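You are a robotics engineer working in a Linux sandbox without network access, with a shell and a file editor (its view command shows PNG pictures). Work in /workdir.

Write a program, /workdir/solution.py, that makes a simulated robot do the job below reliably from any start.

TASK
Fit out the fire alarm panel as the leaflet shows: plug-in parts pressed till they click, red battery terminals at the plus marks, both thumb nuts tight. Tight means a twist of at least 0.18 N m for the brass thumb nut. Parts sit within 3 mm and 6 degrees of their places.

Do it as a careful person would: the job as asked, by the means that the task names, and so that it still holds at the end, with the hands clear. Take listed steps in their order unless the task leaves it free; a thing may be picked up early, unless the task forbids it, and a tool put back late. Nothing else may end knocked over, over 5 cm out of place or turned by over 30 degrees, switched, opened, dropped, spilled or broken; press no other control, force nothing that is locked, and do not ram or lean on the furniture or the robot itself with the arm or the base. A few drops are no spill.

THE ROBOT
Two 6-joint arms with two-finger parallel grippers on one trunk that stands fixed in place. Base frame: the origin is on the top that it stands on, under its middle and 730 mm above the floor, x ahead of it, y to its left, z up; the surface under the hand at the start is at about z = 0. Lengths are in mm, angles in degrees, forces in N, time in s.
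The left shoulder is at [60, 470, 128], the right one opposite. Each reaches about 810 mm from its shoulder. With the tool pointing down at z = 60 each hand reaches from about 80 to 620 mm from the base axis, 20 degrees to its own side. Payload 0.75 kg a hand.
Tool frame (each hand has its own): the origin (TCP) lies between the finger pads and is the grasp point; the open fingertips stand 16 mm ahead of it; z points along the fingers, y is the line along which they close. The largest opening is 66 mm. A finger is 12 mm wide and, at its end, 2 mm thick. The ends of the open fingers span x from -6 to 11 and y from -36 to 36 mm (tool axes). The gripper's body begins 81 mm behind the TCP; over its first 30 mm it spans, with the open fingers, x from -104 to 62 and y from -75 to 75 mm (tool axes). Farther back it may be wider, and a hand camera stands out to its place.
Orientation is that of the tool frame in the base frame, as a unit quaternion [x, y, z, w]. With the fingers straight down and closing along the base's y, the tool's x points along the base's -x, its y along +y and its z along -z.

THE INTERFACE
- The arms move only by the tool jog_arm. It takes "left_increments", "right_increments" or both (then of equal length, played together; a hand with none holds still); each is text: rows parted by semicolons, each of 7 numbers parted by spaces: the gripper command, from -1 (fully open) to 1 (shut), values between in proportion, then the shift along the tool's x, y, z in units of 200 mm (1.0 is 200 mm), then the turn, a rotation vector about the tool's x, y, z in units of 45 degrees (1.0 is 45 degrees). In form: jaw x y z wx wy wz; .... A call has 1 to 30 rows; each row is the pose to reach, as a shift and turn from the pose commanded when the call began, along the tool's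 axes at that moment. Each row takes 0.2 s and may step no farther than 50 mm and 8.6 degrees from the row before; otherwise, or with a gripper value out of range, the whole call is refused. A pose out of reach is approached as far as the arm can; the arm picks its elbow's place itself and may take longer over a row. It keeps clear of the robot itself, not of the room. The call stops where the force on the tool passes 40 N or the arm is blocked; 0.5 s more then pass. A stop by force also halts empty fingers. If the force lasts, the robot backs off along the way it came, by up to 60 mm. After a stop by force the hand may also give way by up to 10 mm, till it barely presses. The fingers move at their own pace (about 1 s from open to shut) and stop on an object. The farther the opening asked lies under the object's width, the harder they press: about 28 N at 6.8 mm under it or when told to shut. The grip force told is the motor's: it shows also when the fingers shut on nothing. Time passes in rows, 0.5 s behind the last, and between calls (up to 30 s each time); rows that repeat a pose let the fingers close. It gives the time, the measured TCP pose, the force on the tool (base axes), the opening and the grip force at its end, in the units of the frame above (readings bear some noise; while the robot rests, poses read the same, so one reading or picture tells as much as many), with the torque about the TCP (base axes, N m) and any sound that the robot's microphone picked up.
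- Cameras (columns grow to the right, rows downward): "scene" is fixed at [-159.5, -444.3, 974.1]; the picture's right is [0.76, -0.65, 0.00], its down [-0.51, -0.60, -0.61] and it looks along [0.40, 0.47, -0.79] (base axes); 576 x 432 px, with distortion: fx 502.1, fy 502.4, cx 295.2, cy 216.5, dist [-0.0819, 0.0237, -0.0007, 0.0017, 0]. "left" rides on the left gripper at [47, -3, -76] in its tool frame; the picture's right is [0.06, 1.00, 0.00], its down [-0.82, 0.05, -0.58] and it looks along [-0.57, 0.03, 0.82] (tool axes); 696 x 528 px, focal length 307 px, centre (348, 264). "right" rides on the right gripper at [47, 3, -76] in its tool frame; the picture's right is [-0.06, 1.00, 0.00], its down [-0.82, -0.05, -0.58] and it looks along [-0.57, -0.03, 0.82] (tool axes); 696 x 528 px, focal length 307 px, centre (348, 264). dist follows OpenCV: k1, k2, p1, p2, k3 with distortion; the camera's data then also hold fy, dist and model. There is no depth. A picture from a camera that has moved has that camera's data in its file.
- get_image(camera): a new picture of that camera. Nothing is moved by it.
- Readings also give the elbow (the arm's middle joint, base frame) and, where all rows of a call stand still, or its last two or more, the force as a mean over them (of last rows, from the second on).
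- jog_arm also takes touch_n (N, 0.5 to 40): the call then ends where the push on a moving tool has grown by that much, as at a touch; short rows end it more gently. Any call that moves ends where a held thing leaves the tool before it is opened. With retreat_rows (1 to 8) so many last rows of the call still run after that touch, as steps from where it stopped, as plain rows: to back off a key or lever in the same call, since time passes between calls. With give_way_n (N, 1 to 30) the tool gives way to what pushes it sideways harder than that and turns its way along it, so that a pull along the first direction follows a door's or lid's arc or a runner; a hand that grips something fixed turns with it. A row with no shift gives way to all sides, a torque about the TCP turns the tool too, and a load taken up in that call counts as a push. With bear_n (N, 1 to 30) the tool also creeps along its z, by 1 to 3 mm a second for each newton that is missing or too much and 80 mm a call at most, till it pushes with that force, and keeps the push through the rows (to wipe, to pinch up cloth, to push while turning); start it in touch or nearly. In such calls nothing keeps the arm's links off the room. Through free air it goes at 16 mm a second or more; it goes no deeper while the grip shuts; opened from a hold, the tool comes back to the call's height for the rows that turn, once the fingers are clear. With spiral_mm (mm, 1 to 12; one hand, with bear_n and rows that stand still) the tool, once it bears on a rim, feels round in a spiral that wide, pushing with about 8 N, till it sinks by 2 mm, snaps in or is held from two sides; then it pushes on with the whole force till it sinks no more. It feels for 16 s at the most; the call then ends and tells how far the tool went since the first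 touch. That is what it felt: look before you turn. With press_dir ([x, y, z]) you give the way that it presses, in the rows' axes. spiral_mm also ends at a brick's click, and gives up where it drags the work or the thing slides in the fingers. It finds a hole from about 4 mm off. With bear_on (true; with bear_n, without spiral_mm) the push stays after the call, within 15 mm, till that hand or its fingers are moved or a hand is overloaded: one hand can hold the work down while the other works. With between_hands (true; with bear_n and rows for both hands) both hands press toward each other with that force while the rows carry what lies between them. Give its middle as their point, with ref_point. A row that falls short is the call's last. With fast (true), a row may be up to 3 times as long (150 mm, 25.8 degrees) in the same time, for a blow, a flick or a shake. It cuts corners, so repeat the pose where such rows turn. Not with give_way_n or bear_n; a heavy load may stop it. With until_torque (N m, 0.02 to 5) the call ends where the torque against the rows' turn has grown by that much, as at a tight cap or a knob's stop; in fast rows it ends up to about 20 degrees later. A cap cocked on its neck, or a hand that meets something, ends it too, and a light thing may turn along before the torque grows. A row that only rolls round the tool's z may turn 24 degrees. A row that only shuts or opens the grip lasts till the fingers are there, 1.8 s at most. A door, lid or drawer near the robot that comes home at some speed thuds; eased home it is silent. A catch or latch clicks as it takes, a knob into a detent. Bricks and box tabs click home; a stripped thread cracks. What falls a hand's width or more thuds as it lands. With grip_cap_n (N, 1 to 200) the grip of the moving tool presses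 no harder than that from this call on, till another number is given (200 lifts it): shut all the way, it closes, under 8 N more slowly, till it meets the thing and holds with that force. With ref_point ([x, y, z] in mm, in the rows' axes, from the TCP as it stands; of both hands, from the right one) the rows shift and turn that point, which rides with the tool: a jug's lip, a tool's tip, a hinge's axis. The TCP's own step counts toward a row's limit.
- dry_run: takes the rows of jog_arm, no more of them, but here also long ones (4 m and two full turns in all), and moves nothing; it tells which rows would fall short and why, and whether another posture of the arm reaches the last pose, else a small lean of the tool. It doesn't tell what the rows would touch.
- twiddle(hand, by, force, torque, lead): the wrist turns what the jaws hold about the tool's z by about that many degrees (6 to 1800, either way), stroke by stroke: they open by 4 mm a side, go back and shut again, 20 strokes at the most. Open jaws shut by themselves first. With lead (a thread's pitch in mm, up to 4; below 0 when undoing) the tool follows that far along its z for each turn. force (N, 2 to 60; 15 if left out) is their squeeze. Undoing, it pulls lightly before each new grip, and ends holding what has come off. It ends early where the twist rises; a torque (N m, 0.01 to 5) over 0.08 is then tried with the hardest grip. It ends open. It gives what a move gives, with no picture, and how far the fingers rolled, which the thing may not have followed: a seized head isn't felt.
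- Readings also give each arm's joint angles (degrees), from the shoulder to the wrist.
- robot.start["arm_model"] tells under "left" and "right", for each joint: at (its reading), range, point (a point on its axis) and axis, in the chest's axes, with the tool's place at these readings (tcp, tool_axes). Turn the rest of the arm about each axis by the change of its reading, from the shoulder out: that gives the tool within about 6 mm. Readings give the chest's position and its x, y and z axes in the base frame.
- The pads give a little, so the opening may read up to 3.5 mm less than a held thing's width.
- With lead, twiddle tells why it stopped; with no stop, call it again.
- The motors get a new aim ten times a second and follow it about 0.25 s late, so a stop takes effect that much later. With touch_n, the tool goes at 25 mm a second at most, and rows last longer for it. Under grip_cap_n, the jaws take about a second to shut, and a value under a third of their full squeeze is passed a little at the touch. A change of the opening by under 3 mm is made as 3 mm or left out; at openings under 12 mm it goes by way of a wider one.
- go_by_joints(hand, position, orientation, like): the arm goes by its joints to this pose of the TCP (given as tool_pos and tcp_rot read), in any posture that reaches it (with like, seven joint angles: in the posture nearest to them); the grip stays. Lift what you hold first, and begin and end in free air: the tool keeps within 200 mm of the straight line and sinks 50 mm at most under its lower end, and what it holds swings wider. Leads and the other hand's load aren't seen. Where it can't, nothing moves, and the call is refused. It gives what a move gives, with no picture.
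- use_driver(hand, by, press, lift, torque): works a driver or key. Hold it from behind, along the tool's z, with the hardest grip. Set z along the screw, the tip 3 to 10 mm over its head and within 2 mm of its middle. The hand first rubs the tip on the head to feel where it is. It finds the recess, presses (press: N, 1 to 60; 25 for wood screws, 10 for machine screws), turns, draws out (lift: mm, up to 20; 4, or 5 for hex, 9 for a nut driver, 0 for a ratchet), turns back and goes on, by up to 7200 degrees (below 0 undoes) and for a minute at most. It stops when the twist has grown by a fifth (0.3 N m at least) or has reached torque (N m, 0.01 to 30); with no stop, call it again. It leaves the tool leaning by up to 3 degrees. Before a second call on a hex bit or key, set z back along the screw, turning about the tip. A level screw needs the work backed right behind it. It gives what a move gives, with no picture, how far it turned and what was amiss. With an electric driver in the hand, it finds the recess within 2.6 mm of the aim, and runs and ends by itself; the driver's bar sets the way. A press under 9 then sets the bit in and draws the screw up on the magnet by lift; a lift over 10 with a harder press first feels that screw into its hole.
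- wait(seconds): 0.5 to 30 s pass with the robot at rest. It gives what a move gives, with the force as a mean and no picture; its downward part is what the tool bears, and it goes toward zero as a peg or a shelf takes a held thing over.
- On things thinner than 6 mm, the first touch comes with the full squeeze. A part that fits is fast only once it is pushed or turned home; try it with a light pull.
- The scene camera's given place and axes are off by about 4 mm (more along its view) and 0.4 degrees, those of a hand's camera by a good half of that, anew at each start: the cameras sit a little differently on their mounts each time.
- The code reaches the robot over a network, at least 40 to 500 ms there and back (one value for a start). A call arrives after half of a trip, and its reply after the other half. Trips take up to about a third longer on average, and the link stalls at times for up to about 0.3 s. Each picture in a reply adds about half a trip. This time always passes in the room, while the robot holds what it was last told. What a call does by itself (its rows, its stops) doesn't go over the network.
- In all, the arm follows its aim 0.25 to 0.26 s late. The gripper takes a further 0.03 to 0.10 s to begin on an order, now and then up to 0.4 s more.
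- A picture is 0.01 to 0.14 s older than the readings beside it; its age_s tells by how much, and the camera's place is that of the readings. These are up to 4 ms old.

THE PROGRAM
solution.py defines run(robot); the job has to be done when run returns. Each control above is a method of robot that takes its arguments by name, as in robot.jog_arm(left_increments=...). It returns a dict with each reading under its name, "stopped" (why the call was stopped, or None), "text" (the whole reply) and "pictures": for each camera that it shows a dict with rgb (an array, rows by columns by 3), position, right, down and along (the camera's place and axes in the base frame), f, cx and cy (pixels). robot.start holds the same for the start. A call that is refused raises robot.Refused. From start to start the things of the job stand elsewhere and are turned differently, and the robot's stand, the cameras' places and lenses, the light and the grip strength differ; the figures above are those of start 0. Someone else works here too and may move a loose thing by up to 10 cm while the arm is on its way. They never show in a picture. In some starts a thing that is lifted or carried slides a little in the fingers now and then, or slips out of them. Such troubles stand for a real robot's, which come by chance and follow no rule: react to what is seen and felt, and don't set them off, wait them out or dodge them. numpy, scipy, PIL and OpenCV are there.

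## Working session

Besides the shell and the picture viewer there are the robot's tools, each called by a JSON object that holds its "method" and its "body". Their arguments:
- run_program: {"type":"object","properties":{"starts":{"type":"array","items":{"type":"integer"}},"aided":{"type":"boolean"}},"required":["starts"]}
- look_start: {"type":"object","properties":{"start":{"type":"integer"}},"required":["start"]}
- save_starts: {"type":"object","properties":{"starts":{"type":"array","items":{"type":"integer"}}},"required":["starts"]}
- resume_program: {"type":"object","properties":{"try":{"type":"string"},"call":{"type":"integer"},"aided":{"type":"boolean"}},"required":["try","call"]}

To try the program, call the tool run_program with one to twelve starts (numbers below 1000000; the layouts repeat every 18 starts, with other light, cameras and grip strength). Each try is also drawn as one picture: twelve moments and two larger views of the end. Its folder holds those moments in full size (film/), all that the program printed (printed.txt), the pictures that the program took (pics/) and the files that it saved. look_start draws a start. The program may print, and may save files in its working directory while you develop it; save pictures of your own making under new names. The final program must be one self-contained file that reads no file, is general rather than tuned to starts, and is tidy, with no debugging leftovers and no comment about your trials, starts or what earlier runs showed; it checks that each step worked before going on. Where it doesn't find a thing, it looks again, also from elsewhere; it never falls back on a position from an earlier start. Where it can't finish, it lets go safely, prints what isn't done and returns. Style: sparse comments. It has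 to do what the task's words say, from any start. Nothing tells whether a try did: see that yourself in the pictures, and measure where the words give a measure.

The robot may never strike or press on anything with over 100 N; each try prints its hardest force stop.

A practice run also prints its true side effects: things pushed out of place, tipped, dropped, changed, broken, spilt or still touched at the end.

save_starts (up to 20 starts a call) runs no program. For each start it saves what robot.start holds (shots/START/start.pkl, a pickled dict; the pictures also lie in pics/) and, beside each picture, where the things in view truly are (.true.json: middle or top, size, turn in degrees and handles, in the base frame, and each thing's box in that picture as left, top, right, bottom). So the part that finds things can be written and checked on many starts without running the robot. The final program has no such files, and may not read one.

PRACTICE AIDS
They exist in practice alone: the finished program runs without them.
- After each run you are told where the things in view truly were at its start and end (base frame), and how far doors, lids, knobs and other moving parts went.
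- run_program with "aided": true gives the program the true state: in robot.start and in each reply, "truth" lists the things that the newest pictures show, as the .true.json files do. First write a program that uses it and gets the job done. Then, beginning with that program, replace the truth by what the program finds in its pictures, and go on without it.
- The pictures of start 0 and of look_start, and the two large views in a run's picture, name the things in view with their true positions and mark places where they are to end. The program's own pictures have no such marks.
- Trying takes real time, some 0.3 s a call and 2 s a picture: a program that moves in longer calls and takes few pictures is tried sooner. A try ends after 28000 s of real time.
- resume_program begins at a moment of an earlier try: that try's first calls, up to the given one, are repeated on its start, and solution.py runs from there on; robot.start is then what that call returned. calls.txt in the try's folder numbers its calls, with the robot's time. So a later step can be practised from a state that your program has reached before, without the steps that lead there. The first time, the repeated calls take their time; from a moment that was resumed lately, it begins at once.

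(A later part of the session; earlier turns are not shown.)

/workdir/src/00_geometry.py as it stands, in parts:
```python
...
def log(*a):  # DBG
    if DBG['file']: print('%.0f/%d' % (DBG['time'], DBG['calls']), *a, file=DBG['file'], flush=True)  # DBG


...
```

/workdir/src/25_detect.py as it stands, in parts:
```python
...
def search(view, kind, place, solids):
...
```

```bash
cd /workdir; for s in 1866 1871 1874 1877; do echo "=== $s"; grep -n -B7 -A2 "TROUBLE" runs/022_start$s/log.txt | grep -v "way [0-9]" | cut -c1-190 | head -60; done
```

```text
=== 1866
184-442/186    hover 38 0.74 [-1.05 -1.96  1.76 -0.36  0.18 -0.07]
185-446/187    TEXT ["left hand out of reach, approached as far as the arm can: row 2 (row 2: the arm would meet the robot's body; short by 8.0 mm and 0.0 degrees)"]
186-446/187       settle [  4.39  14.43 -19.3   -0.19   0.04   0.19]
187-446/188    TEXT ["left hand out of reach, approached as far as the arm can: row 1 (row 1: the arm would meet the robot's body; short by 20.0 mm and 1.0 degrees)"]
188-446/188       settle [  4.49  14.06 -19.2   -0.22   0.02   0.12]
189-446/188    at grip [  4.49  14.06 -19.2   -0.22   0.02   0.12] [ 0.81 -1.09  1.4 ]
190:446/188 TROUBLE the hand does not get to the brown fuse
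191-448/189 PLAN brown fuse left cost 5.3 23.0 37.0 [-229.07  385.39    6.  ] (0, 1, 0) -> [-220.  189.    0.] False [ 76.  -1. 149. -25.  67. -17.] [ 99.  18. 129. -54.  70. 150.]
193-451/191    hover 39 0.81 [ 0.21 -0.09  1.55 -0.3   0.15 -0.13]
194-455/192    TEXT ["left hand out of reach, approached as far as the arm can: row 3 (row 3: the arm would meet the robot's body; short by 9.0 mm and 0.0 degrees)"]
195-455/192       settle [  6.39  14.13 -19.97  -0.41   0.33  -0.03]
196-456/193    TEXT ["left hand out of reach, approached as far as the arm can: row 1 (row 1: the arm would meet the robot's body; short by 21.0 mm and 1.0 degrees)"]
197-456/193       settle [  6.39  14.01 -19.94  -0.45   0.33  -0.02]
198-456/193    at grip [  6.39  14.01 -19.94  -0.45   0.33  -0.02] [-1.   -0.31  0.7 ]
199:456/193 TROUBLE the hand does not get to the brown fuse
200-457/194 PLAN brown fuse left cost 5.0 21.0 35.0 [-228.89  385.31    6.  ] (0, 1, 0) -> [-173.59  423.87    6.  ] False [ 34.  -9. 148.   3.  61.  11.] [  8.  -4. 143.  10.  61.  25.]
=== 1871
358-929/383    press 11 [ 0.18 -2.39 -1.71 -0.62  0.71 -1.64] [ 0.09 -2.   15.7 ] 
359-930/384    press 15 [ 0.06 -2.22 -1.78 -0.43  0.83 -1.54] [-2.37  3.82 11.4 ] 
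360-931/385    press 19 [ 0.09 -2.42 -1.9  -0.62  0.83 -1.49] [ 1.58 -2.61 18.2 ] 
361-932/386    press 23 [-0.07 -2.26 -1.97 -0.64  0.81 -1.44] [-0.49  1.4  21.  ] 
362-933/387    press 27 [ 0.1  -2.38 -1.93 -0.66  0.81 -1.49] [ 3.07 -5.02 28.8 ] 
363-934/388    press 30 [ 0.08 -2.26 -2.   -0.55  0.87 -1.49] [-3.17  4.22 25.2 ] 
364-936/389    stopped: stopped in row 5 (left hand): the force on the tool passed its limit at 44 N (the readings are from after the stop); the commanded pose is now the measured one
365:936/389 TROUBLE the left arm was stopped in row 5 (left hand): the force on the tool passed its limit at 44 N (the readings are from after the stop); the commanded pose is now the measur
367-947/394    alike 68
--
454-1160/490    hover 82 0.92 [-0.11  1.3   0.7  -0.15  0.27  0.56]
455-1163/491       settle [ 1.38  2.06  0.99  0.15 -0.18  0.66]
456-1164/492       settle [ 0.03 -0.02 -0.2   0.1  -0.   -0.33]
457-1164/492    at grip [ 0.03 -0.02 -0.2   0.1  -0.   -0.33] [ 0.5 -0.5  1.1]
458-1166/493    gap 44.8 46.0
460-1169/495    stopped: stopped in row 8 (left hand): the held thing left the tool; the commanded pose is now the measured one
461:1169/495 TROUBLE the left arm was stopped in row 8 (left hand): the held thing left the tool; the commanded pose is now the measured one
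462-1169/495 LOST blue zone module [-22.15 340.31 126.77] [-1.79  1.11 -1.1 ]
463-1169/495 survey left [-42.   376.66 170.16] 197.2 ['blue zone module']
=== 1874
334-819/348    hover 64 0.90 [ 0.57 -0.    0.39 -0.05 -0.03  0.08]
335-826/349       settle [-0.53  1.18  0.06  0.18 -0.14 -0.1 ]
336-826/349    at grip [-0.53  1.18  0.06  0.18 -0.14 -0.1 ] [-1.  -0.6  1.1]
337-827/350    gap 26.9 28.0
339-832/352    stopped: stopped in row 14 (left hand): the held thing left the tool; the commanded pose is now the measured one
340:832/352 TROUBLE the left arm was stopped in row 14 (left hand): the held thing left the tool; the commanded pose is now the measured one
341-832/352 LOST relay [-193.45  297.94   73.04] [1.3 0.4 1.6]
342-833/353 survey left [-100.96  381.05  169.31] 171.6 ['relay']
--
546-1359/565       settle [-2.01  0.39 -1.28 -0.18 -0.05  0.23]
547-1360/566       settle [-0.13 -1.27  0.87  0.15  0.2   0.06]
548-1360/566    at grip [-0.13 -1.27  0.87  0.15  0.2   0.06] [0.6 0.  1.1]
549-1362/567    gap 23.4 24.0
550-1362/569    in hand 98 0.84 [-0.92  0.09  0.7  -0.13  0.26  0.37] 0.99
552-1368/570    stopped: stopped in row 10 (right hand): the held thing left the tool; the commanded pose is now the measured one
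553:1368/570 TROUBLE the right arm was stopped in row 10 (right hand): the held thing left the tool; the commanded pose is now the measured one
554-1368/570 LOST battery [  58.87 -182.2   121.09] [-1.1 -1.2 -0.9]
555-1368/570 survey right [  20.   -138.73  169.31] 126.8 ['battery']
--
576-1419/589    press 9 [ 2.1  1.7 13.4]
577-1421/591    in hand 103 0.87 [-1.53  0.2   0.86 -0.05 -1.72  0.64] 0.94
578-1421/591    panel 103 right 0.73 538 1 doubt 0.7 tool [-0.62 -0.2  -0.47 -0.12 -0.1   0.07]
579-1421/591    SET battery [ 0.72  0.34  0.23  0.16  0.37 -0.61]
580-1428/594 PLAN battery right cost 2.1 52.0 66.0 [  65.37 -272.81   12.  ] (0, 1, 0) -> [ 113.89 -286.57   12.  ] False [ 27.  25.  94.   0.  60. -76.] [  20.   29.   89.    0.   63. -141.
582-1435/596    hover 104 None None
583:1435/596 TROUBLE the battery is not where it was
584-1444/597 survey right [ 110.44 -378.56  169.31] 167.9 ['battery']
--
623-1566/639    in hand 117 0.85 [-0.27  0.27  0.09  0.03 -0.24  0.22] 1.00
624-1570/640       settle [ 0.05  1.78  0.77  0.27 -0.48  0.29]
625-1571/641    put [ 0.7  -0.88  1.27 -0.01 -0.11 -0.43] [-0.1 -0.2  1.6]
626-1575/644 PLAN battery right cost 1.6 24.0 38.0 [ 105.  -311.    48.5] (1, 0, 0) -> [ 105. -311.    0.] False [  28.   11.  120.  -50.   22. -110.] [ 40.  36.  91. -53.  75. 125.]
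628-1592/648    hover 118 0.52 [-52.37  -0.62   1.35  -0.4   -0.13 179.14]
629:1592/648 TROUBLE the battery is not where it was
630-1598/649 PLAN battery right cost 0.8 24.0 38.0 [ 104.62 -312.01   48.5 ] (1, 0, 0) -> [ 100.49 -336.61   48.5 ] False [20. 24. 82.  0. 74. 20.] [ 20.  24.  82.   0.  74. -61.]
--
637-1620/657    in hand 120 0.96 [ 0.16 -0.22  1.5   0.21  0.04 -0.27] 0.96
638-1623/658       settle [-0.03  0.89 -0.88  0.17  0.03  0.22]
639-1625/659    put [-0.47 -1.07  0.33 -0.13 -0.06 -0.11] [-1.4  0.1  4.9]
640-1628/662 PLAN battery right cost 1.1 24.0 38.0 [ 105.  -311.    48.5] (1, 0, 0) -> [ 105. -311.    0.] False [ 32.  45.  62. -27. 100. -47.] [ 38.  45.  73. -44.  92. 128.]
642-1634/664    hover 121 0.64 [  0.26  -1.2    1.03  31.18 177.2   -0.58]
643:1634/664 TROUBLE the battery is not where it was
644-1639/665 PLAN battery right cost 4.1 24.0 38.0 [ 105.24 -312.19   48.5 ] (-1, 0, 0) -> [ 105. -311.    0.] False [ 32.  45.  62. -28. 100. -47.] [ 40.  28. 107. -66.  59. 123.]
=== 1877
156-428/157 PLAN terminal plug left cost 0.2 15.0 29.0 [-170.   -86.    10.5] (0, 0, 1) -> [-2.  92.   9.8] True [72. 55. 40.  4. 87. -6.] [ 47.  35.  75.   4.  71. -41.]
159-443/161    hover 40 0.73 [-0.17  2.14  1.96 -0.14 -0.09  0.05]
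160-448/162       settle [-1.49  1.11  2.14 -0.07  0.01 -0.05]
161-449/163       settle [-0.04 -1.24  9.34 -0.61 -0.03 -0.09]
162-449/163    at grip [-0.04 -1.24  9.34 -0.61 -0.03 -0.09] [ 0.71 -4.8   0.2 ]
163:449/163 TROUBLE the hand does not get to the terminal plug
164-450/164 PLAN terminal plug left cost 0.6 21.0 35.0 [-170.18  -83.84   10.5 ] (0, 0, 1) -> [-2.  92.   9.8] True [ 72.  53.  43.   4.  85. -96.] [47. 35. 75.  4. 71. 49.]
--
229-582/224    press 15 [ 0.25  0.37  1.26 -0.05  0.11  0.09] [ 1.81 -1.99 16.8 ] 
230-583/225    press 19 [ 0.12  0.25  1.26 -0.05  0.1   0.08] [ 1.3 -1.  17.2] 
231-584/226    press 23 [-0.04 -0.27  0.46 -0.13  0.08  0.06] [ 1.71 -2.   20.9 ] 
232-585/227    press 27 [-0.1  -0.28  0.46 -0.13  0.08  0.05] [-1.1  0.3 27.6] 
233-586/228    press 30 [-0.15 -0.32  0.39 -0.12  0.08  0.1 ] [ 1.1 -0.8 32.5] 
234-587/229    press 33 [-0.14 -0.34  0.47 -0.15  0.04  0.1 ] [-0.4  0.5 31.5] 
235-587/229    AGAIN terminal plug
236:592/232 TROUBLE the terminal plug does not go into its place
238-602/237    alike 47
--
292-717/292    press 19 [ 0.13 -0.81  1.31 -0.23 -0.28 -0.13] [ 1.8  -1.69 15.8 ] 
293-719/293    TEXT ['heard: snap']
294-719/293    press 23 [-0.25 -0.24  0.54 -0.08 -0.22 -0.09] [ 0.4 -0.5 21.2] SNAP
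295-720/294    press 27 [-0.13 -0.14  0.5   0.01 -0.32 -0.  ] [-1.41  1.9  25.5 ] SNAP
296-725/297 PLAN brown fuse left cost 3.2 23.0 37.0 [125.82 260.35   6.  ] (0, 1, 0) -> [130. 264.   0.] False [ 13.  56.  45.  27. 102.  49.] [   2.   39.   91.   70.   70. -124.]
298-736/300    hover 56 0.51 [ 8.85 -4.66 -2.33  0.22 -0.04 -0.2 ]
299:736/300 TROUBLE the brown fuse is not where it was
300-738/301 PLAN brown fuse left cost 2.1 23.0 37.0 [134.69 255.66   6.  ] (0, 1, 0) -> [123.25 280.96   6.  ] False [  27.   35.   78.   -6.   63. -114.] [  24.   34.   81.   -7.   64. -100
302-754/305    hover 57 None None
303-754/305    new orange fuse [219.38 237.2    6.  ] (0, 1, 0) 0.47 []
304:754/305 TROUBLE the brown fuse is not where it was
305-756/306 survey left [104.17 257.59 169.79] 170.0 ['brown fuse']
```

```bash
cd /workdir; sed -n 338,392p runs/022_start1871/log.txt | grep -v "way [0-9]" | cut -c1-170; echo; sed -n 164,296p runs/022_start1877/log.txt | grep -v "way [0-9]\|press 1[159]\|press 2[37]" | cut -c1-170
```

```text
889/365       settle [-2.75  0.26 -9.63  0.91  0.57 -0.6 ]
890/366       settle [ 0.42 -0.01 -2.65  0.16  0.01  0.31]
890/366    above [-0.43 -0.02 11.16 -0.16 -0.01 -0.31] [-0.19  0.8   1.7 ]
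892/367    bears [ 0.4  -1.37 -1.   -0.38 -0.14 -0.3 ] [-1.38  3.61 11.9 ] 
893/368    press 11 [ 0.26 -1.32 -1.05 -0.48 -0.15 -0.29] [-1.97  4.11 11.7 ] 
894/369    press 15 [ 0.2  -0.98 -1.33 -0.54 -0.24 -0.3 ] [ 2.77 -4.32 15.1 ] 
895/370    press 19 [ 0.03 -0.51 -1.71 -0.42 -0.18 -0.42] [-3.18  3.22 16.8 ] 
896/371    press 23 [-0.   -0.42 -1.94 -0.11  0.   -0.42] [ 1.8  -0.11 19.9 ] 
898/372    press 27 [ 0.21 -0.65 -1.99 -0.36 -0.14 -0.41] [ 1.86 -5.41 33.1 ] 
899/373    press 30 [ 0.24 -0.56 -1.91 -0.25 -0.13 -0.43] [-2.07  4.01 24.6 ] 
900/374    press 33 [ 0.25 -0.7  -2.   -0.45 -0.2  -0.41] [ 1.49 -1.51 31.3 ] 
900/374    AGAIN buzzer
906/378    alike 67
906/378    panel 67 left 0.74 904 1 doubt 0.8 tool [-0.52  1.19  0.86 -0.29  0.19  0.05]
907/379       settle [-1.6  -0.62 -1.72  0.15  0.12 -0.08]
908/380       settle [-0.57  0.27 -1.12  0.31  0.21  0.26]
908/380    above [ 0.6  -0.32  9.63 -0.31 -0.21 -0.26] [ 2.09 -1.71  1.3 ]
910/381    bears [-0.2  -2.51 -1.57 -0.77 -0.43 -0.4 ] [-1.68  3.71 10.2 ] 
927/382    TEXT ['the left tool went since the first touch: [0.8, 0.1, -0.1]']
927/382    SPIRAL [ 0.29 -2.1  -1.6  -0.55  0.75 -0.94] [-6.17  3.84  6.6 ] 
929/383    press 11 [ 0.18 -2.39 -1.71 -0.62  0.71 -1.64] [ 0.09 -2.   15.7 ] 
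930/384    press 15 [ 0.06 -2.22 -1.78 -0.43  0.83 -1.54] [-2.37  3.82 11.4 ] 
931/385    press 19 [ 0.09 -2.42 -1.9  -0.62  0.83 -1.49] [ 1.58 -2.61 18.2 ] 
932/386    press 23 [-0.07 -2.26 -1.97 -0.64  0.81 -1.44] [-0.49  1.4  21.  ] 
933/387    press 27 [ 0.1  -2.38 -1.93 -0.66  0.81 -1.49] [ 3.07 -5.02 28.8 ] 
934/388    press 30 [ 0.08 -2.26 -2.   -0.55  0.87 -1.49] [-3.17  4.22 25.2 ] 
936/389    stopped: stopped in row 5 (left hand): the force on the tool passed its limit at 44 N (the readings are from after the stop); the commanded pose is now the mea
936/389 TROUBLE the left arm was stopped in row 5 (left hand): the force on the tool passed its limit at 44 N (the readings are from after the stop); the commanded pose i
947/394    alike 68
949/395       settle [1.13 3.3  0.21 0.42 0.03 0.75]
950/396       settle [-0.31  0.04 -0.58 -0.22 -0.02 -0.12]
951/397    put [ 0.12  0.69 -1.52  0.22  0.1   0.22] [-0.2 -0.5  2.6]
955/400 PLAN buzzer left cost 0.2 22.0 36.0 [130. 339.  13.] (0, 0, 1) -> [ 12.  -20.    9.8] True [18. 23. 99. -1. 57. 37.] [ 60.  50.  47.  -1.  81. -60.]
958/402    hover 69 0.78 [-1.39  0.44 -0.76 -0.29  0.13  0.32]
961/403       settle [ 1.58 -0.82  0.5  -0.2  -0.43  0.15]
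962/404       settle [-0.38 -1.09  0.9   0.03  0.05 -0.14]
962/404    at grip [-0.38 -1.09  0.9   0.03  0.05 -0.14] [ 1.1  -0.71  0.9 ]
964/405    gap 19.8 22.0
964/407    in hand 70 0.80 [ 0.01  0.52 -0.44  0.46  1.72 -0.02] 0.92
976/410    alike 71
976/410    panel 71 left 0.67 879 1 doubt 0.8 tool [-0.68  1.2   0.5  -0.35  0.16  0.03]
977/411       settle [ -3.42  -0.36 -13.26   0.95   0.47  -0.41]
978/412       settle [-1.07  1.32 -3.7   0.51  0.36 -0.26]
978/412    above [ 1.13 -1.41 12.21 -0.52 -0.36  0.26] [-0.4 -0.1  1.4]
980/413    bears [ 0.97 -1.82  2.2  -0.54 -0.32  0.28] [-2.57  5.02 11.2 ] 
981/414    press 11 [-0.21 -0.04 -1.   -0.23 -0.14 -0.13] [0.  0.1 3.8] 
983/415    TEXT ['heard: snap']
983/415    press 15 [ 0.37 -0.53 -2.4  -0.42 -0.26 -0.11] [ 5.55 -7.14 17.1 ] SNAP
984/416    press 19 [ 0.44 -0.38 -2.25 -0.19 -0.18 -0.12] [-3.28  3.72 16.  ] SNAP
988/419 PLAN relay right cost 1.5 28.0 42.0 [-239.97  124.86   10.5 ] (0, 1, 0) -> [-220.  139.    0.] False [ 81.  37.  84.  29.  32. 126.] [  71.   45.   77.   67.   48

450/164 PLAN terminal plug left cost 0.6 21.0 35.0 [-170.18  -83.84   10.5 ] (0, 0, 1) -> [-2.  92.   9.8] True [ 72.  53.  43.   4.  85. -96.] [47. 35. 75.  4. 71. 49.]
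455/166    hover 41 0.71 [ 0.17  0.32  1.74  0.03 -0.1  -0.16]
455/166    missed thumb nut [-166.46   -8.98    9.  ] [0.51 0.96 1.   0.02]
460/167       settle [-0.19  1.97 -4.4   0.3   0.12  0.14]
461/168       settle [-0.78 -1.44  3.83 -0.07 -0.11 -0.14]
461/168    at grip [-0.78 -1.44  3.83 -0.07 -0.11 -0.14] [ 1.11 -2.2   1.1 ]
462/169    gap 19.8 21.0
464/171    in hand 42 0.81 [-0.72  0.05 -0.1  -0.17 -0.03 -0.03] 0.87
473/174    alike 43
473/174    panel 43 left 0.74 898 1 doubt 0.6 tool [ 0.27  0.15 -0.25  0.13 -0.15  0.04]
475/175       settle [ 1.37  0.75 -1.61  0.26  0.27  0.13]
476/176       settle [ 0.41  0.69  1.19 -0.19 -0.15  0.23]
476/176    above [-0.42 -0.68  7.3   0.19  0.15 -0.23] [-0.   0.3  1.1]
478/177    bears [-0.01 -0.27  1.    0.11 -0.08 -0.17] [-0.8  1.4  8.4] 
484/183    press 30 [-0.06 -0.4   0.17 -0.1  -0.04 -0.33] [-0.5 -0.3 31.2] 
485/184    press 33 [-0.09 -0.29  0.34 -0.1  -0.05 -0.32] [ 0.  -1.2 32.6] 
485/184    AGAIN terminal plug
490/188    alike 44
490/188    panel 44 left 0.74 895 1 doubt 0.6 tool [ 0.12  0.12 -0.02  0.14 -0.21 -0.03]
492/189       settle [-0.23  0.5  -3.97  0.29  0.39  0.16]
493/190       settle [-0.21 -0.02 -0.02 -0.19 -0.07  0.02]
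493/190    above [ 0.2   0.04  8.52  0.19  0.06 -0.02] [ 0.3 -0.7  1.7]
495/191    bears [-0.01 -0.54  1.33  0.11 -0.02 -0.15] [-0.8  0.7  8.7] 
512/192    TEXT ['the left tool went since the first touch: [0.2, 0.1, 0.0]']
512/192    SPIRAL [ 0.06 -0.48  1.32  0.2   0.3   0.58] [0.1 0.1 8.4] 
518/198    press 30 [-0.12 -0.18  0.43  0.13  0.16 -0.03] [ 0.7 -0.2 30.2] 
519/199    press 33 [-0.14 -0.35  0.5   0.13  0.11 -0.06] [-0.2 -0.1 33.1] 
519/199    AGAIN terminal plug
524/203    alike 45
524/203    panel 45 left 0.74 893 1 doubt 0.6 tool [ 0.27  0.15 -0.08  0.15 -0.23  0.05]
526/204       settle [ 0.13  0.38 -2.82  0.09  0.21  0.09]
527/205       settle [-1.13 -0.66  1.02  0.25 -0.25 -0.25]
527/205    above [ 1.11  0.64  7.47 -0.25  0.25  0.25] [ 0.4 -0.8  1.1]
529/206    bears [ 0.21 -0.66  1.44 -0.33  0.27  0.01] [-0.4  1.4  8.8] 
546/207    TEXT ['the left tool went since the first touch: [0.1, -0.1, 0.1]']
546/207    SPIRAL [ 0.34 -0.57  1.64  0.03  0.49 -0.43] [-1.61  3.4   6.4 ] 
552/213    press 30 [-0.03 -0.39  0.42 -0.02  0.26 -0.14] [ 1.3 -1.5 28.8] 
553/214    press 33 [ 0.07 -0.43  0.42 -0.02  0.22 -0.16] [-2.5   1.39 34.2 ] 
553/214    AGAIN terminal plug
558/218    alike 46
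558/218    panel 46 left 0.75 902 1 doubt 0.6 tool [ 0.19  0.07 -0.05  0.16 -0.15 -0.02]
560/219       settle [-0.21  0.86 -1.59  0.39  0.07 -0.05]
561/220       settle [-0.18 -0.95  1.88 -0.45 -0.19 -0.08]
561/220    above [0.16 0.99 6.62 0.45 0.19 0.08] [-2.3   1.59  1.  ]
563/221    bears [ 0.4  -0.53  1.56  0.25  0.03 -0.05] [-2.51  3.39  8.2 ] 
580/222    TEXT ['the left tool went since the first touch: [0.0, 0.8, 0.1]']
580/222    SPIRAL [ 0.37  0.16  1.61 -0.08  0.11 -0.22] [ 0.  -1.1  5.6] 
586/228    press 30 [-0.15 -0.32  0.39 -0.12  0.08  0.1 ] [ 1.1 -0.8 32.5] 
587/229    press 33 [-0.14 -0.34  0.47 -0.15  0.04  0.1 ] [-0.4  0.5 31.5] 
587/229    AGAIN terminal plug
592/232 TROUBLE the terminal plug does not go into its place
602/237    alike 47
603/238       settle [-3.39 -0.68  1.99  0.   -0.08 -0.44]
604/239       settle [ 0.63 -0.37  2.05  0.05 -0.11 -0.18]
605/240    put [-0.52  0.13  2.04 -0.23  0.04 -0.1 ] [ 0.51 -1.9  11.2 ]
610/243 PLAN terminal plug left cost 0.6 21.0 35.0 [-170.18  -83.84   10.5 ] (0, 0, 1) -> [-2.  92.   9.8] True [72. 53. 43.  4. 85. 84.] [47. 35. 75.  4. 71. 49.]
617/246    hover 48 0.62 [ 0.1  -6.73  2.29 -0.01  0.56 -0.22]
617/246    new thumb nut [-166.14   -6.72    9.  ] (0, 0, 1) 0.49 []
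625/247       settle [ 0.36  0.2   1.56  0.   -0.18 -0.06]
625/247    at grip [ 0.36  0.2   1.56  0.   -0.18 -0.06] [-0.51  1.8   0.3 ]
626/248    gap 19.8 21.0
627/250    in hand 49 0.93 [ 0.15 -0.01 -0.32  0.11 -1.15 -0.03] 0.93
632/252    alike 50
632/252    panel 50 left 0.75 900 1 doubt 0.6 tool [ 0.1   0.02 -0.    0.07 -0.16  0.01]
634/253       settle [ 1.58  1.47  2.31 -0.04  0.03  0.19]
635/254       settle [-1.12  0.38  0.15 -0.   -0.03 -0.18]
635/254    above [ 1.12 -0.38  8.35  0.    0.03  0.18] [ 0.7 -1.3  0.1]
637/255    bears [ 0.28 -0.42  4.94 -0.18  0.    0.17] [-0.8  1.1  0.9] 
655/256    TEXT ['the left tool went since the first touch: [0.1, -0.2, -2.1]']
655/256    SPIRAL [-0.09 -0.76  2.45  0.64  0.66 -0.05] [-6.02  5.38  5.9 ] 
658/259    TEXT ['heard: snap']
664/263 PLAN terminal plug left cost 1.2 21.0 35.0 [-245.39   -9.71    7.5 ] (0, 1, 0) -> [-245.39   -9.71    0.  ] False [ 64.  26. 105.  56.  46.  78.] [  58.   36.   9
669/265    hover 51 0.79 [-1.05 -0.95  0.24  0.1   0.18 -0.56]
672/266       settle [-1.75 -1.19 -0.38  0.23  0.03 -0.2 ]
673/267       settle [ 0.64 -1.07  0.66 -0.17 -0.04 -0.04]
673/267    at grip [ 0.64 -1.07  0.66 -0.17 -0.04 -0.04] [1.5 0.  1.1]
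674/268    gap 19.8 21.0
684/272    in hand 52 0.73 [ 0.18 -0.08  1.05  0.15  0.94 -0.23] 0.94
687/273       settle [-0.26 -0.99  0.64  0.09 -0.05 -0.09]
688/274    put [-0.06  1.21  1.12  0.11  0.01  0.1 ] [0.3 0.4 0. ]
692/277 PLAN terminal plug left cost 0.1 15.0 29.0 [-245.39   -9.71   10.5 ] (0, 0, 1) -> [ -2.  132.    9.8] True [78. 32. 81.  4. 67. 20.] [ 44.  29.  84.   4.  67. -44
698/279    hover 53 0.71 [ 1.67  1.96  1.68 -0.09 -0.04 -0.12]
701/280       settle [-0.88  1.26 -1.45  0.03  0.05 -0.21]
702/281       settle [ 0.46 -0.71  1.87  0.02 -0.27 -0.05]
702/281    at grip [ 0.46 -0.71  1.87  0.02 -0.27 -0.05] [ 0.7 -0.8  1.4]
703/282    gap 13.9 15.0
704/284    in hand 54 0.87 [-0.08  0.02 -0.29 -0.19  0.56  0.46] 0.94
710/286    alike 55
710/286    panel 55 left 0.66 839 1 doubt 0.7 tool [ 0.34  0.08  0.27 -0.04 -0.16  0.05]
711/287       settle [ 1.18  0.3   2.72 -0.12 -0.06 -0.06]
712/288       settle [ 0.25  1.52 -1.78  0.22  0.07 -0.17]
712/288    above [-0.23 -1.55 10.28 -0.22 -0.07  0.17] [ 0.1 -0.3  1.7]
714/289    bears [-0.09 -0.82  1.47 -0.07 -0.15 -0.21] [0.19 2.5  8.7 ] 
719/293    TEXT ['heard: snap']
725/297 PLAN brown fuse left cost 3.2 23.0 37.0 [125.82 260.35   6.  ] (0, 1, 0) -> [130. 264.   0.] False [ 13.  56.  45.  27. 102.  49.] [   2.   39.   91.   70.   70. 
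```

```bash
cd /workdir; cat > /tmp/again.py <<'E'
import glob,re,numpy as np
def nums(t): return np.array(re.findall(r'-?\d+\.?\d*(?:e-?\d+)?',t),float)
rows=[]
for f in sorted(glob.glob('runs/0[12][0-9]_*/log.txt')):
    if f[5:8] not in('017','018','020','021','022'): continue
    cur=None
    for l in open(f):
        if ' PLAN ' in l:
            cur=None
            if ' True ' in l and not re.search('battery|bar|nut',l):
                cur=dict(run=f[5:18],t=l.split('/')[0],kind=re.search(r'PLAN (.*?) (left|right)',l).group(1),again=[],grip=None,hand=0,snap=None,last=None); rows.append(cur)
        elif cur:
            if 'at grip' in l: cur['grip']=nums(l.split('[')[1])[2]
            if 'in hand' in l: cur['hand']+=nums(l.split('[')[1].split(']')[0])[2]
            if ' press ' in l:
                cur['last']=nums(l.split('[')[1])[2]
                if 'SNAP' in l and cur['snap'] is None: cur['snap']=(int(l.split()[2]),cur['last'])
            if 'AGAIN' in l: cur['again'].append(cur['last']); cur['last']=None
print(len(rows))
for r in rows:
    if r['again']: print(r['run'],r['t'],r['kind'],r['grip'],round(r['hand'],1),r['again'],r['snap'])
import collections
d=collections.defaultdict(list)
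for r in rows:
    if r['grip'] is not None and r['snap']: d[r['kind'].split()[-1]].append((r['grip'],r['hand'],*r['snap']))
for k,v in d.items():
    v=np.array(v); print(k,len(v),'grip',np.percentile(v[:,0],[1,50,95,100]).round(1),'force',np.percentile(v[:,2],[5,50,95,100]),'z',np.percentile(v[:,3],[0,5,50,95,100]).round(1))
E
python3 /tmp/again.py
```

```text
904
017_start1818 467 orange fuse 0.43 -0.5 [None] (23, np.float64(1.16))
017_start1820 588 purple fuse -1.09 34.8 [np.float64(-9.26), np.float64(-9.86), np.float64(-19.82), np.float64(-33.39)] None
017_start1821 584 orange fuse -0.59 0.6 [None] (19, np.float64(0.48))
017_start1821 1081 green zone module -1.92 -1.4 [None, None] (23, np.float64(1.9))
017_start1822 630 purple fuse -0.41 1.0 [None] (23, np.float64(-1.59))
017_start1823 1089 green zone module 0.39 1.2 [None, None] (19, np.float64(0.53))
017_start1824 1141 green zone module -0.47 0.7 [None, None, None, None] None
017_start1824 1520 fuse cover 0.26 -0.1 [None] (23, np.float64(-0.27))
017_start1828 288 terminal plug -0.76 0.3 [None] (19, np.float64(1.51))
017_start1828 762 purple fuse -2.01 1.5 [None, None] (19, np.float64(0.53))
018_start1831 1040 yellow zone module -1.09 -0.9 [None] (19, np.float64(3.03))
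018_start1834 1146 fuse cover -0.75 -2.4 [np.float64(0.31)] (11, np.float64(-0.68))
018_start1837 982 green zone module 1.29 -3.3 [None, None, None, None] None
018_start1837 1116 green zone module -0.52 -1.3 [None, None, None, None] None
018_start1837 1227 green zone module 0.82 0.4 [None] (19, np.float64(-5.06))
018_start1840 846 buzzer 2.58 0.0 [np.float64(-1.58), np.float64(-1.9)] (27, np.float64(-1.52))
020_start1844 1063 buzzer 0.95 0.2 [np.float64(-2.07), np.float64(-1.53), np.float64(-1.67), np.float64(-1.35)] None
020_start1849 1717 fuse cover -0.32 -0.2 [None] (23, np.float64(-0.11))
021_start1862 1486 red zone module 0.79 0.8 [np.float64(1.72)] (19, np.float64(0.84))
021_start1862 1621 fuse cover 0.3 -0.9 [np.float64(2.61)] (19, np.float64(-1.41))
022_start1869 1230 fuse cover 2.61 5.8 [None] (23, np.float64(-1.25))
022_start1871 861 buzzer 0.4 -0.1 [np.float64(-2.0)] None
022_start1871 1440 fuse cover -0.96 2.1 [None, np.float64(1.58), None] (19, np.float64(0.02))
022_start1874 1209 red zone module 0.89 7.7 [None] (23, np.float64(-0.62))
022_start1877 450 terminal plug 3.83 -0.1 [np.float64(0.34), np.float64(0.5), np.float64(0.42), np.float64(0.47)] None
plug 232 grip [-2.1 -0.2  1.8  4.5] force [17.2 19.  23.  23. ] z [-2.5 -0.5  0.3  1.2  2.4]
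fuse 170 grip [-2.3 -0.2  1.1  3.6] force [19. 19. 23. 23.] z [-2.8 -1.7 -0.8  0.3  1.8]
buzzer 55 grip [-3.   0.3  2.3  4.3] force [13.8 19.  19.  27. ] z [-2.8 -2.5 -1.6 -1.  -0.3]
relay 109 grip [-1.7 -0.   1.4  3.7] force [19. 19. 23. 23.] z [-2.2 -1.3 -0.1  1.   1.4]
module 216 grip [-2.3 -0.1  1.1  2.2] force [19. 19. 23. 23.] z [-5.6 -1.  -0.2  0.8  3. ]
cover 54 grip [-1.6 -0.   4.2  6.1] force [15. 19. 23. 33.] z [-5.2 -1.9 -0.6  0.2  0.4]
```

```bash
cd /workdir; cat dev/main_toss.py; cat dev/show.py | head -60; cat src/27_held.py
```

```text
def rig(robot):
    dice = np.random.default_rng(int(abs(robot.start['left_tool_pos'][0] * 1000 + robot.start['right_tool_pos'][1] * 10)))
    chosen = set(dice.choice([i for i in range(len(SEATS)) if SEATS[i][0] is not COVER], 4, replace=False)); bring = Job.bring
    def tossing(job, thing, plan, height):
        n = sum(t.fitted for t in job.world.things); arm = plan.arm
        if not plan.final or n not in chosen: return bring(job, thing, plan, height)
        chosen.discard(n); thing.pose = arm.tool() @ job.held
        path = Sweep(arm, job.world.space(arm, thing), arm.gap, Thing(thing.kind, job.held).box(), 5).way(shift(z=height + 25) @ plan.goal @ inv(job.held))
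        over = [i for i, q in enumerate(path) if (np.abs(arm.tool(q)[:2, 3]) < [115, 180]).all()]
        i = max(int(dice.choice(over[:max(len(over) // 2, 1)])), 1)
        arm.follow(path[:i]); arm.opening = plan.width + 14; arm.follow(path[i:i + 1]); arm.set_jaws(0)
        log('TOSSED', thing.kind.name, arm.tool()[:3, 3])
        raise Trouble('tossed')
    Job.bring = tossing


whole = run
def run(robot):
    DBG['file']=open('log.txt','w'); DBG['limit']=4000
    try:
        import traceback
        rig(robot)
        whole(robot)
    except BaseException: log(traceback.format_exc()); print(traceback.format_exc()[-300:])
    finally:
        print('time %.0f'%DBG['time'])
        DBG.pop('file').close(); DBG['file']=None; DBG.pop('last',None); DBG.pop('askew',None); pickle.dump(DBG,open('dbg.pkl','wb'))
# show.py run idx... : pictures with in-hand overlay (magenta fit, cyan guess)
import sys; sys.path.insert(0,'/workdir/dev')
from data import *
import solution as S, cv2
from solution import *
def load_run(r):
    r=(glob.glob(f'/workdir/runs/{r}') or glob.glob(f'/workdir/runs/{r}*'))[0]; D=pickle.load(open(r+'/dbg.pkl','rb'))
    files=sorted((f for f in glob.glob(r+'/pics/*.png') if not os.path.basename(f).startswith('000')),key=lambda f:int(os.path.basename(f).split('_')[0]))
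    for p,f in zip(D['pics'],files[len(files)-len(D['pics']):] if len(files)>len(D['pics']) else files): p['file']=f
    return D
def vw(p,key='camera'):
    v=S.View({'rgb':cv2.imread(p['file'])[...,::-1],**p['pic']},p.get(key,p['camera']),p['mount'],p['gap']); v.balance(p['tint']); return v
def dots(im,v,model,T,col,k,o):
    pts=model.marks(v,T,3)[0]
    for q in (v.project(carry(T,pts))-o+.5)*k-.5: cv2.circle(im,tuple(np.round(q).astype(int)),0,col,-1)
if __name__=='__main__':
    a=sys.argv[1:]; full='f' in a; a=[x for x in a if x!='f']
    D=load_run(a[0]); ims=[]
    for i in map(int,a[1:]):
        p=D['pics'][i]; v=vw(p); (x0,y0,x1,y1),k=((0,0,696,528),.72) if full else ((218,70,478,330),1.45)
        im=cv2.resize(np.clip(255*(np.clip(v.image[y0:y1,x0:x1,::-1],0,255)/255)**0.75,0,255).astype(np.uint8),None,fx=k,fy=k,interpolation=cv2.INTER_CUBIC)
        if 'held' in p:
            m=Model(KINDS[p['held'][0]].solids); dots(im,v,m,v.tool@p['guess'],(255,255,0),k,np.array([x0,y0])); dots(im,v,m,v.tool@p['held'][1],(255,0,255),k,np.array([x0,y0]))
        im=np.ascontiguousarray(im[::-1,::-1]); cv2.putText(im,str(i),(4,16),0,.55,(0,255,255),1); ims.append(im)
    c=min(3 if full else 4,len(ims))
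    while len(ims)%c: ims.append(ims[0]*0)
    cv2.imwrite('/tmp/m.png',np.vstack([np.hstack(ims[i:i+c]) for i in range(0,len(ims),c)]))
def any_edge(points, steps, sides):
    return np.ones(len(points), bool), np.zeros(len(points), bool)


def by_outline(view, kind, expected, pivot, axis, angles, slides, spread, scenery=None):
    """Turns and slides a part in the pivot's frame till it lies on edges; returns its pose and how sure that is.

    Close to the hand a part is in its shadow, so edges of either sign count.
    """
    points, normals, _, _ = Model(kind.solids).marks(view, expected, 4, scenery)
    if len(points) < 20:
        return expected, 0.0
    soft = cv2.GaussianBlur(np.sqrt(view.image + 10), (0, 0), 1.1)
    slopes = np.concatenate([cv2.Sobel(soft, -1, 1, 0), cv2.Sobel(soft, -1, 0, 1)], 2)
    local, slides, found = carry(inv(pivot) @ expected, points), lattice(*slides), []
    weights = 1 / ((normals @ normals.T) ** 4).sum(1)
    for angle in angles:
        places = carry(pivot, carry(turn(axis, angle), local) + slides[:, None])
        cell = np.clip(np.round(view.project(places)).astype(int), 0, [view.width - 1, view.height - 1])
        slope = slopes[cell[..., 1], cell[..., 0]]
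        across = np.linalg.norm(slope[..., :3] * normals[:, :1] + slope[..., 3:] * normals[:, 1:], axis=2)
        along = np.linalg.norm(slope[..., :3] * normals[:, 1:] - slope[..., 3:] * normals[:, :1], axis=2)
        scores = np.clip((across - along) / 1.2, 0, 1) @ weights / weights.sum()
        scores -= 0.08 * np.minimum(np.hypot(np.linalg.norm(slides / [3, 3, 5], axis=1), angle / 6), 1.5)
        found.append((scores.max(), angle, slides[scores.argmax()]))
    score, angle, slide = max(found, key=lambda item: item[0])
    start = shift(*slide) @ turn(axis, angle) @ inv(pivot) @ expected
    axes = np.kron(np.eye(2), pivot[:3, :3])
    fit = Fit(Model([solid.moved(start) for solid in kind.solids]), view, pivot,
              axes @ np.diag(np.square(spread)) @ axes.T, (3, 2, 2), 3, scenery, any_edge)
    DBG['held'] = (score, angle, slide, fit.share)  # DBG
    return fit.pose @ start, fit.share * score


def in_fingers(view, kind, expected):
    """How a part sits in the hand, and how sure that is."""
    found, slides = [], (np.arange(-8, 8.1, 0.5), (-0.6, 0, 0.6), np.arange(-9, 9.1, 0.75))
    pads = view.tool @ shift(*(TIP - [0, 0, 6]))
    for sunk in (0, 13):
        found.append(by_outline(view, kind, shift(z=-sunk) @ view.tool @ expected, pads, 'y',
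                                np.arange(-21, 22, 3), slides, (1.5, 0.4, 1.5, 0.5, 1.5, 0.5)))
        if found[0][1] > 0.45:
            break
    T, sure = max(found, key=lambda item: item[1])
    return inv(view.tool) @ T, sure


def sits_alike(before, view, kind, held):
    """Whether the markings of a held part lie just where they did in an earlier picture."""
    inside = before.covered(Thing(kind, before.tool @ held).solids()) & before.free
    inside = cv2.erode(inside.astype(np.uint8), np.ones((9, 9), np.uint8)) > 0
    greys = [np.log(image.mean(2) + 10) for image in (before.image, view.image)]
    marks = [(cv2.GaussianBlur(grey, (0, 0), 1.2) - cv2.GaussianBlur(grey, (0, 0), 2))[inside] for grey in greys]
    return inside.sum() > 100 and np.corrcoef(marks)[0, 1] > 0.65


def confirm(view, kind, expected, solids, slack=11):
    """A part close under the hand, if it stands about as expected, or None."""
    centre, run = carry(expected, kind.centre), np.arange(-slack, slack + 0.1, 0.65)
    scenery = view.scenery(solids, *view.box(corners_of(Thing(kind, expected).box()), 60))
    angles = [0] if kind.round and abs(expected[2, 2]) > 0.9 else np.arange(-4, 5) * min(3, 150 / kind.extent[0])
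    T, sure = max((by_outline(view, kind, shift(z=z) @ expected, shift(*centre), 'z', angles, (run, run, [0]),
                              (1.5, 1.5, 1, 0.4, 0.4, 2), scenery) for z in ((0, 3.2) if kind is COVER else (0,))),
                  key=lambda found: found[1])
    right = Patch(view, kind, carry(T, kind.centre), 1, solids, shade=0.5).judge(T)[1]
    DBG['conf'] = (sure, 1, right, T)  # DBG
    if sure * (right + 0.3) > 0.16 if kind is COVER else min(sure, right) > 0.52 or sure > 0.64 and right > 0.28:
        return Thing(kind, T, sure * max(right, 0.55), size(centre - view.eye))
    return None


def flips(kind, T):
    """The poses that give a box the same outline."""
    return [T] + [T @ shift(*kind.centre) @ turn(axis, 180) @ shift(*-kind.centre) for axis in 'zxy']


def by_red_mark(view, T):
    """Of the poses that give a battery this outline, the one whose red terminal mark lies on red."""
    red = view.soft[..., 0] - view.soft[..., 1:].max(2) > 0.2 * view.soft[..., 0] + 5
    red = cv2.dilate(red.astype(np.float32), np.ones((9, 9), np.uint8))
    mark = BATTERY.solids[1].high

    def score(P):
        points = carry(P, mark.mean(0) + 0.6 * (mark - mark.mean(0)))
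        shown = view.shows(points) & (unit(view.eye - points) @ P[:3, 2] > 0.1)
        return (view.sample(view.project(points), red)[:, 0] - 0.3) @ shown

    return max(flips(BATTERY, T), key=score)


def recognise(view, thing, solids):
    """The part close under the hand, as expected or turned end for end, or None."""
    kind, about, lead = thing.kind, shift(*thing.centre), 1.1
    if kind is BATTERY:
        rivals, lead = flips(kind, thing.pose)[1:], 1.45
    elif thing.up[2] == 0:
        rivals = [about @ turn('z', 180) @ inv(about) @ thing.pose]
    else:
        rivals = flips(kind, thing.pose)[2:3] if kind.foot or kind is NUT else []
    seen, *others = (confirm(view, kind, T, solids) for T in (thing.pose, *rivals))
    seen = next((other for other in others if other and (not seen or other.quality > lead * seen.quality)), seen)
    if seen and kind is BATTERY:
        seen.pose = by_red_mark(view, min(flips(kind, seen.pose)[:2], key=lambda T: size(offset(T, thing.pose)[3:])))
    return seen
```

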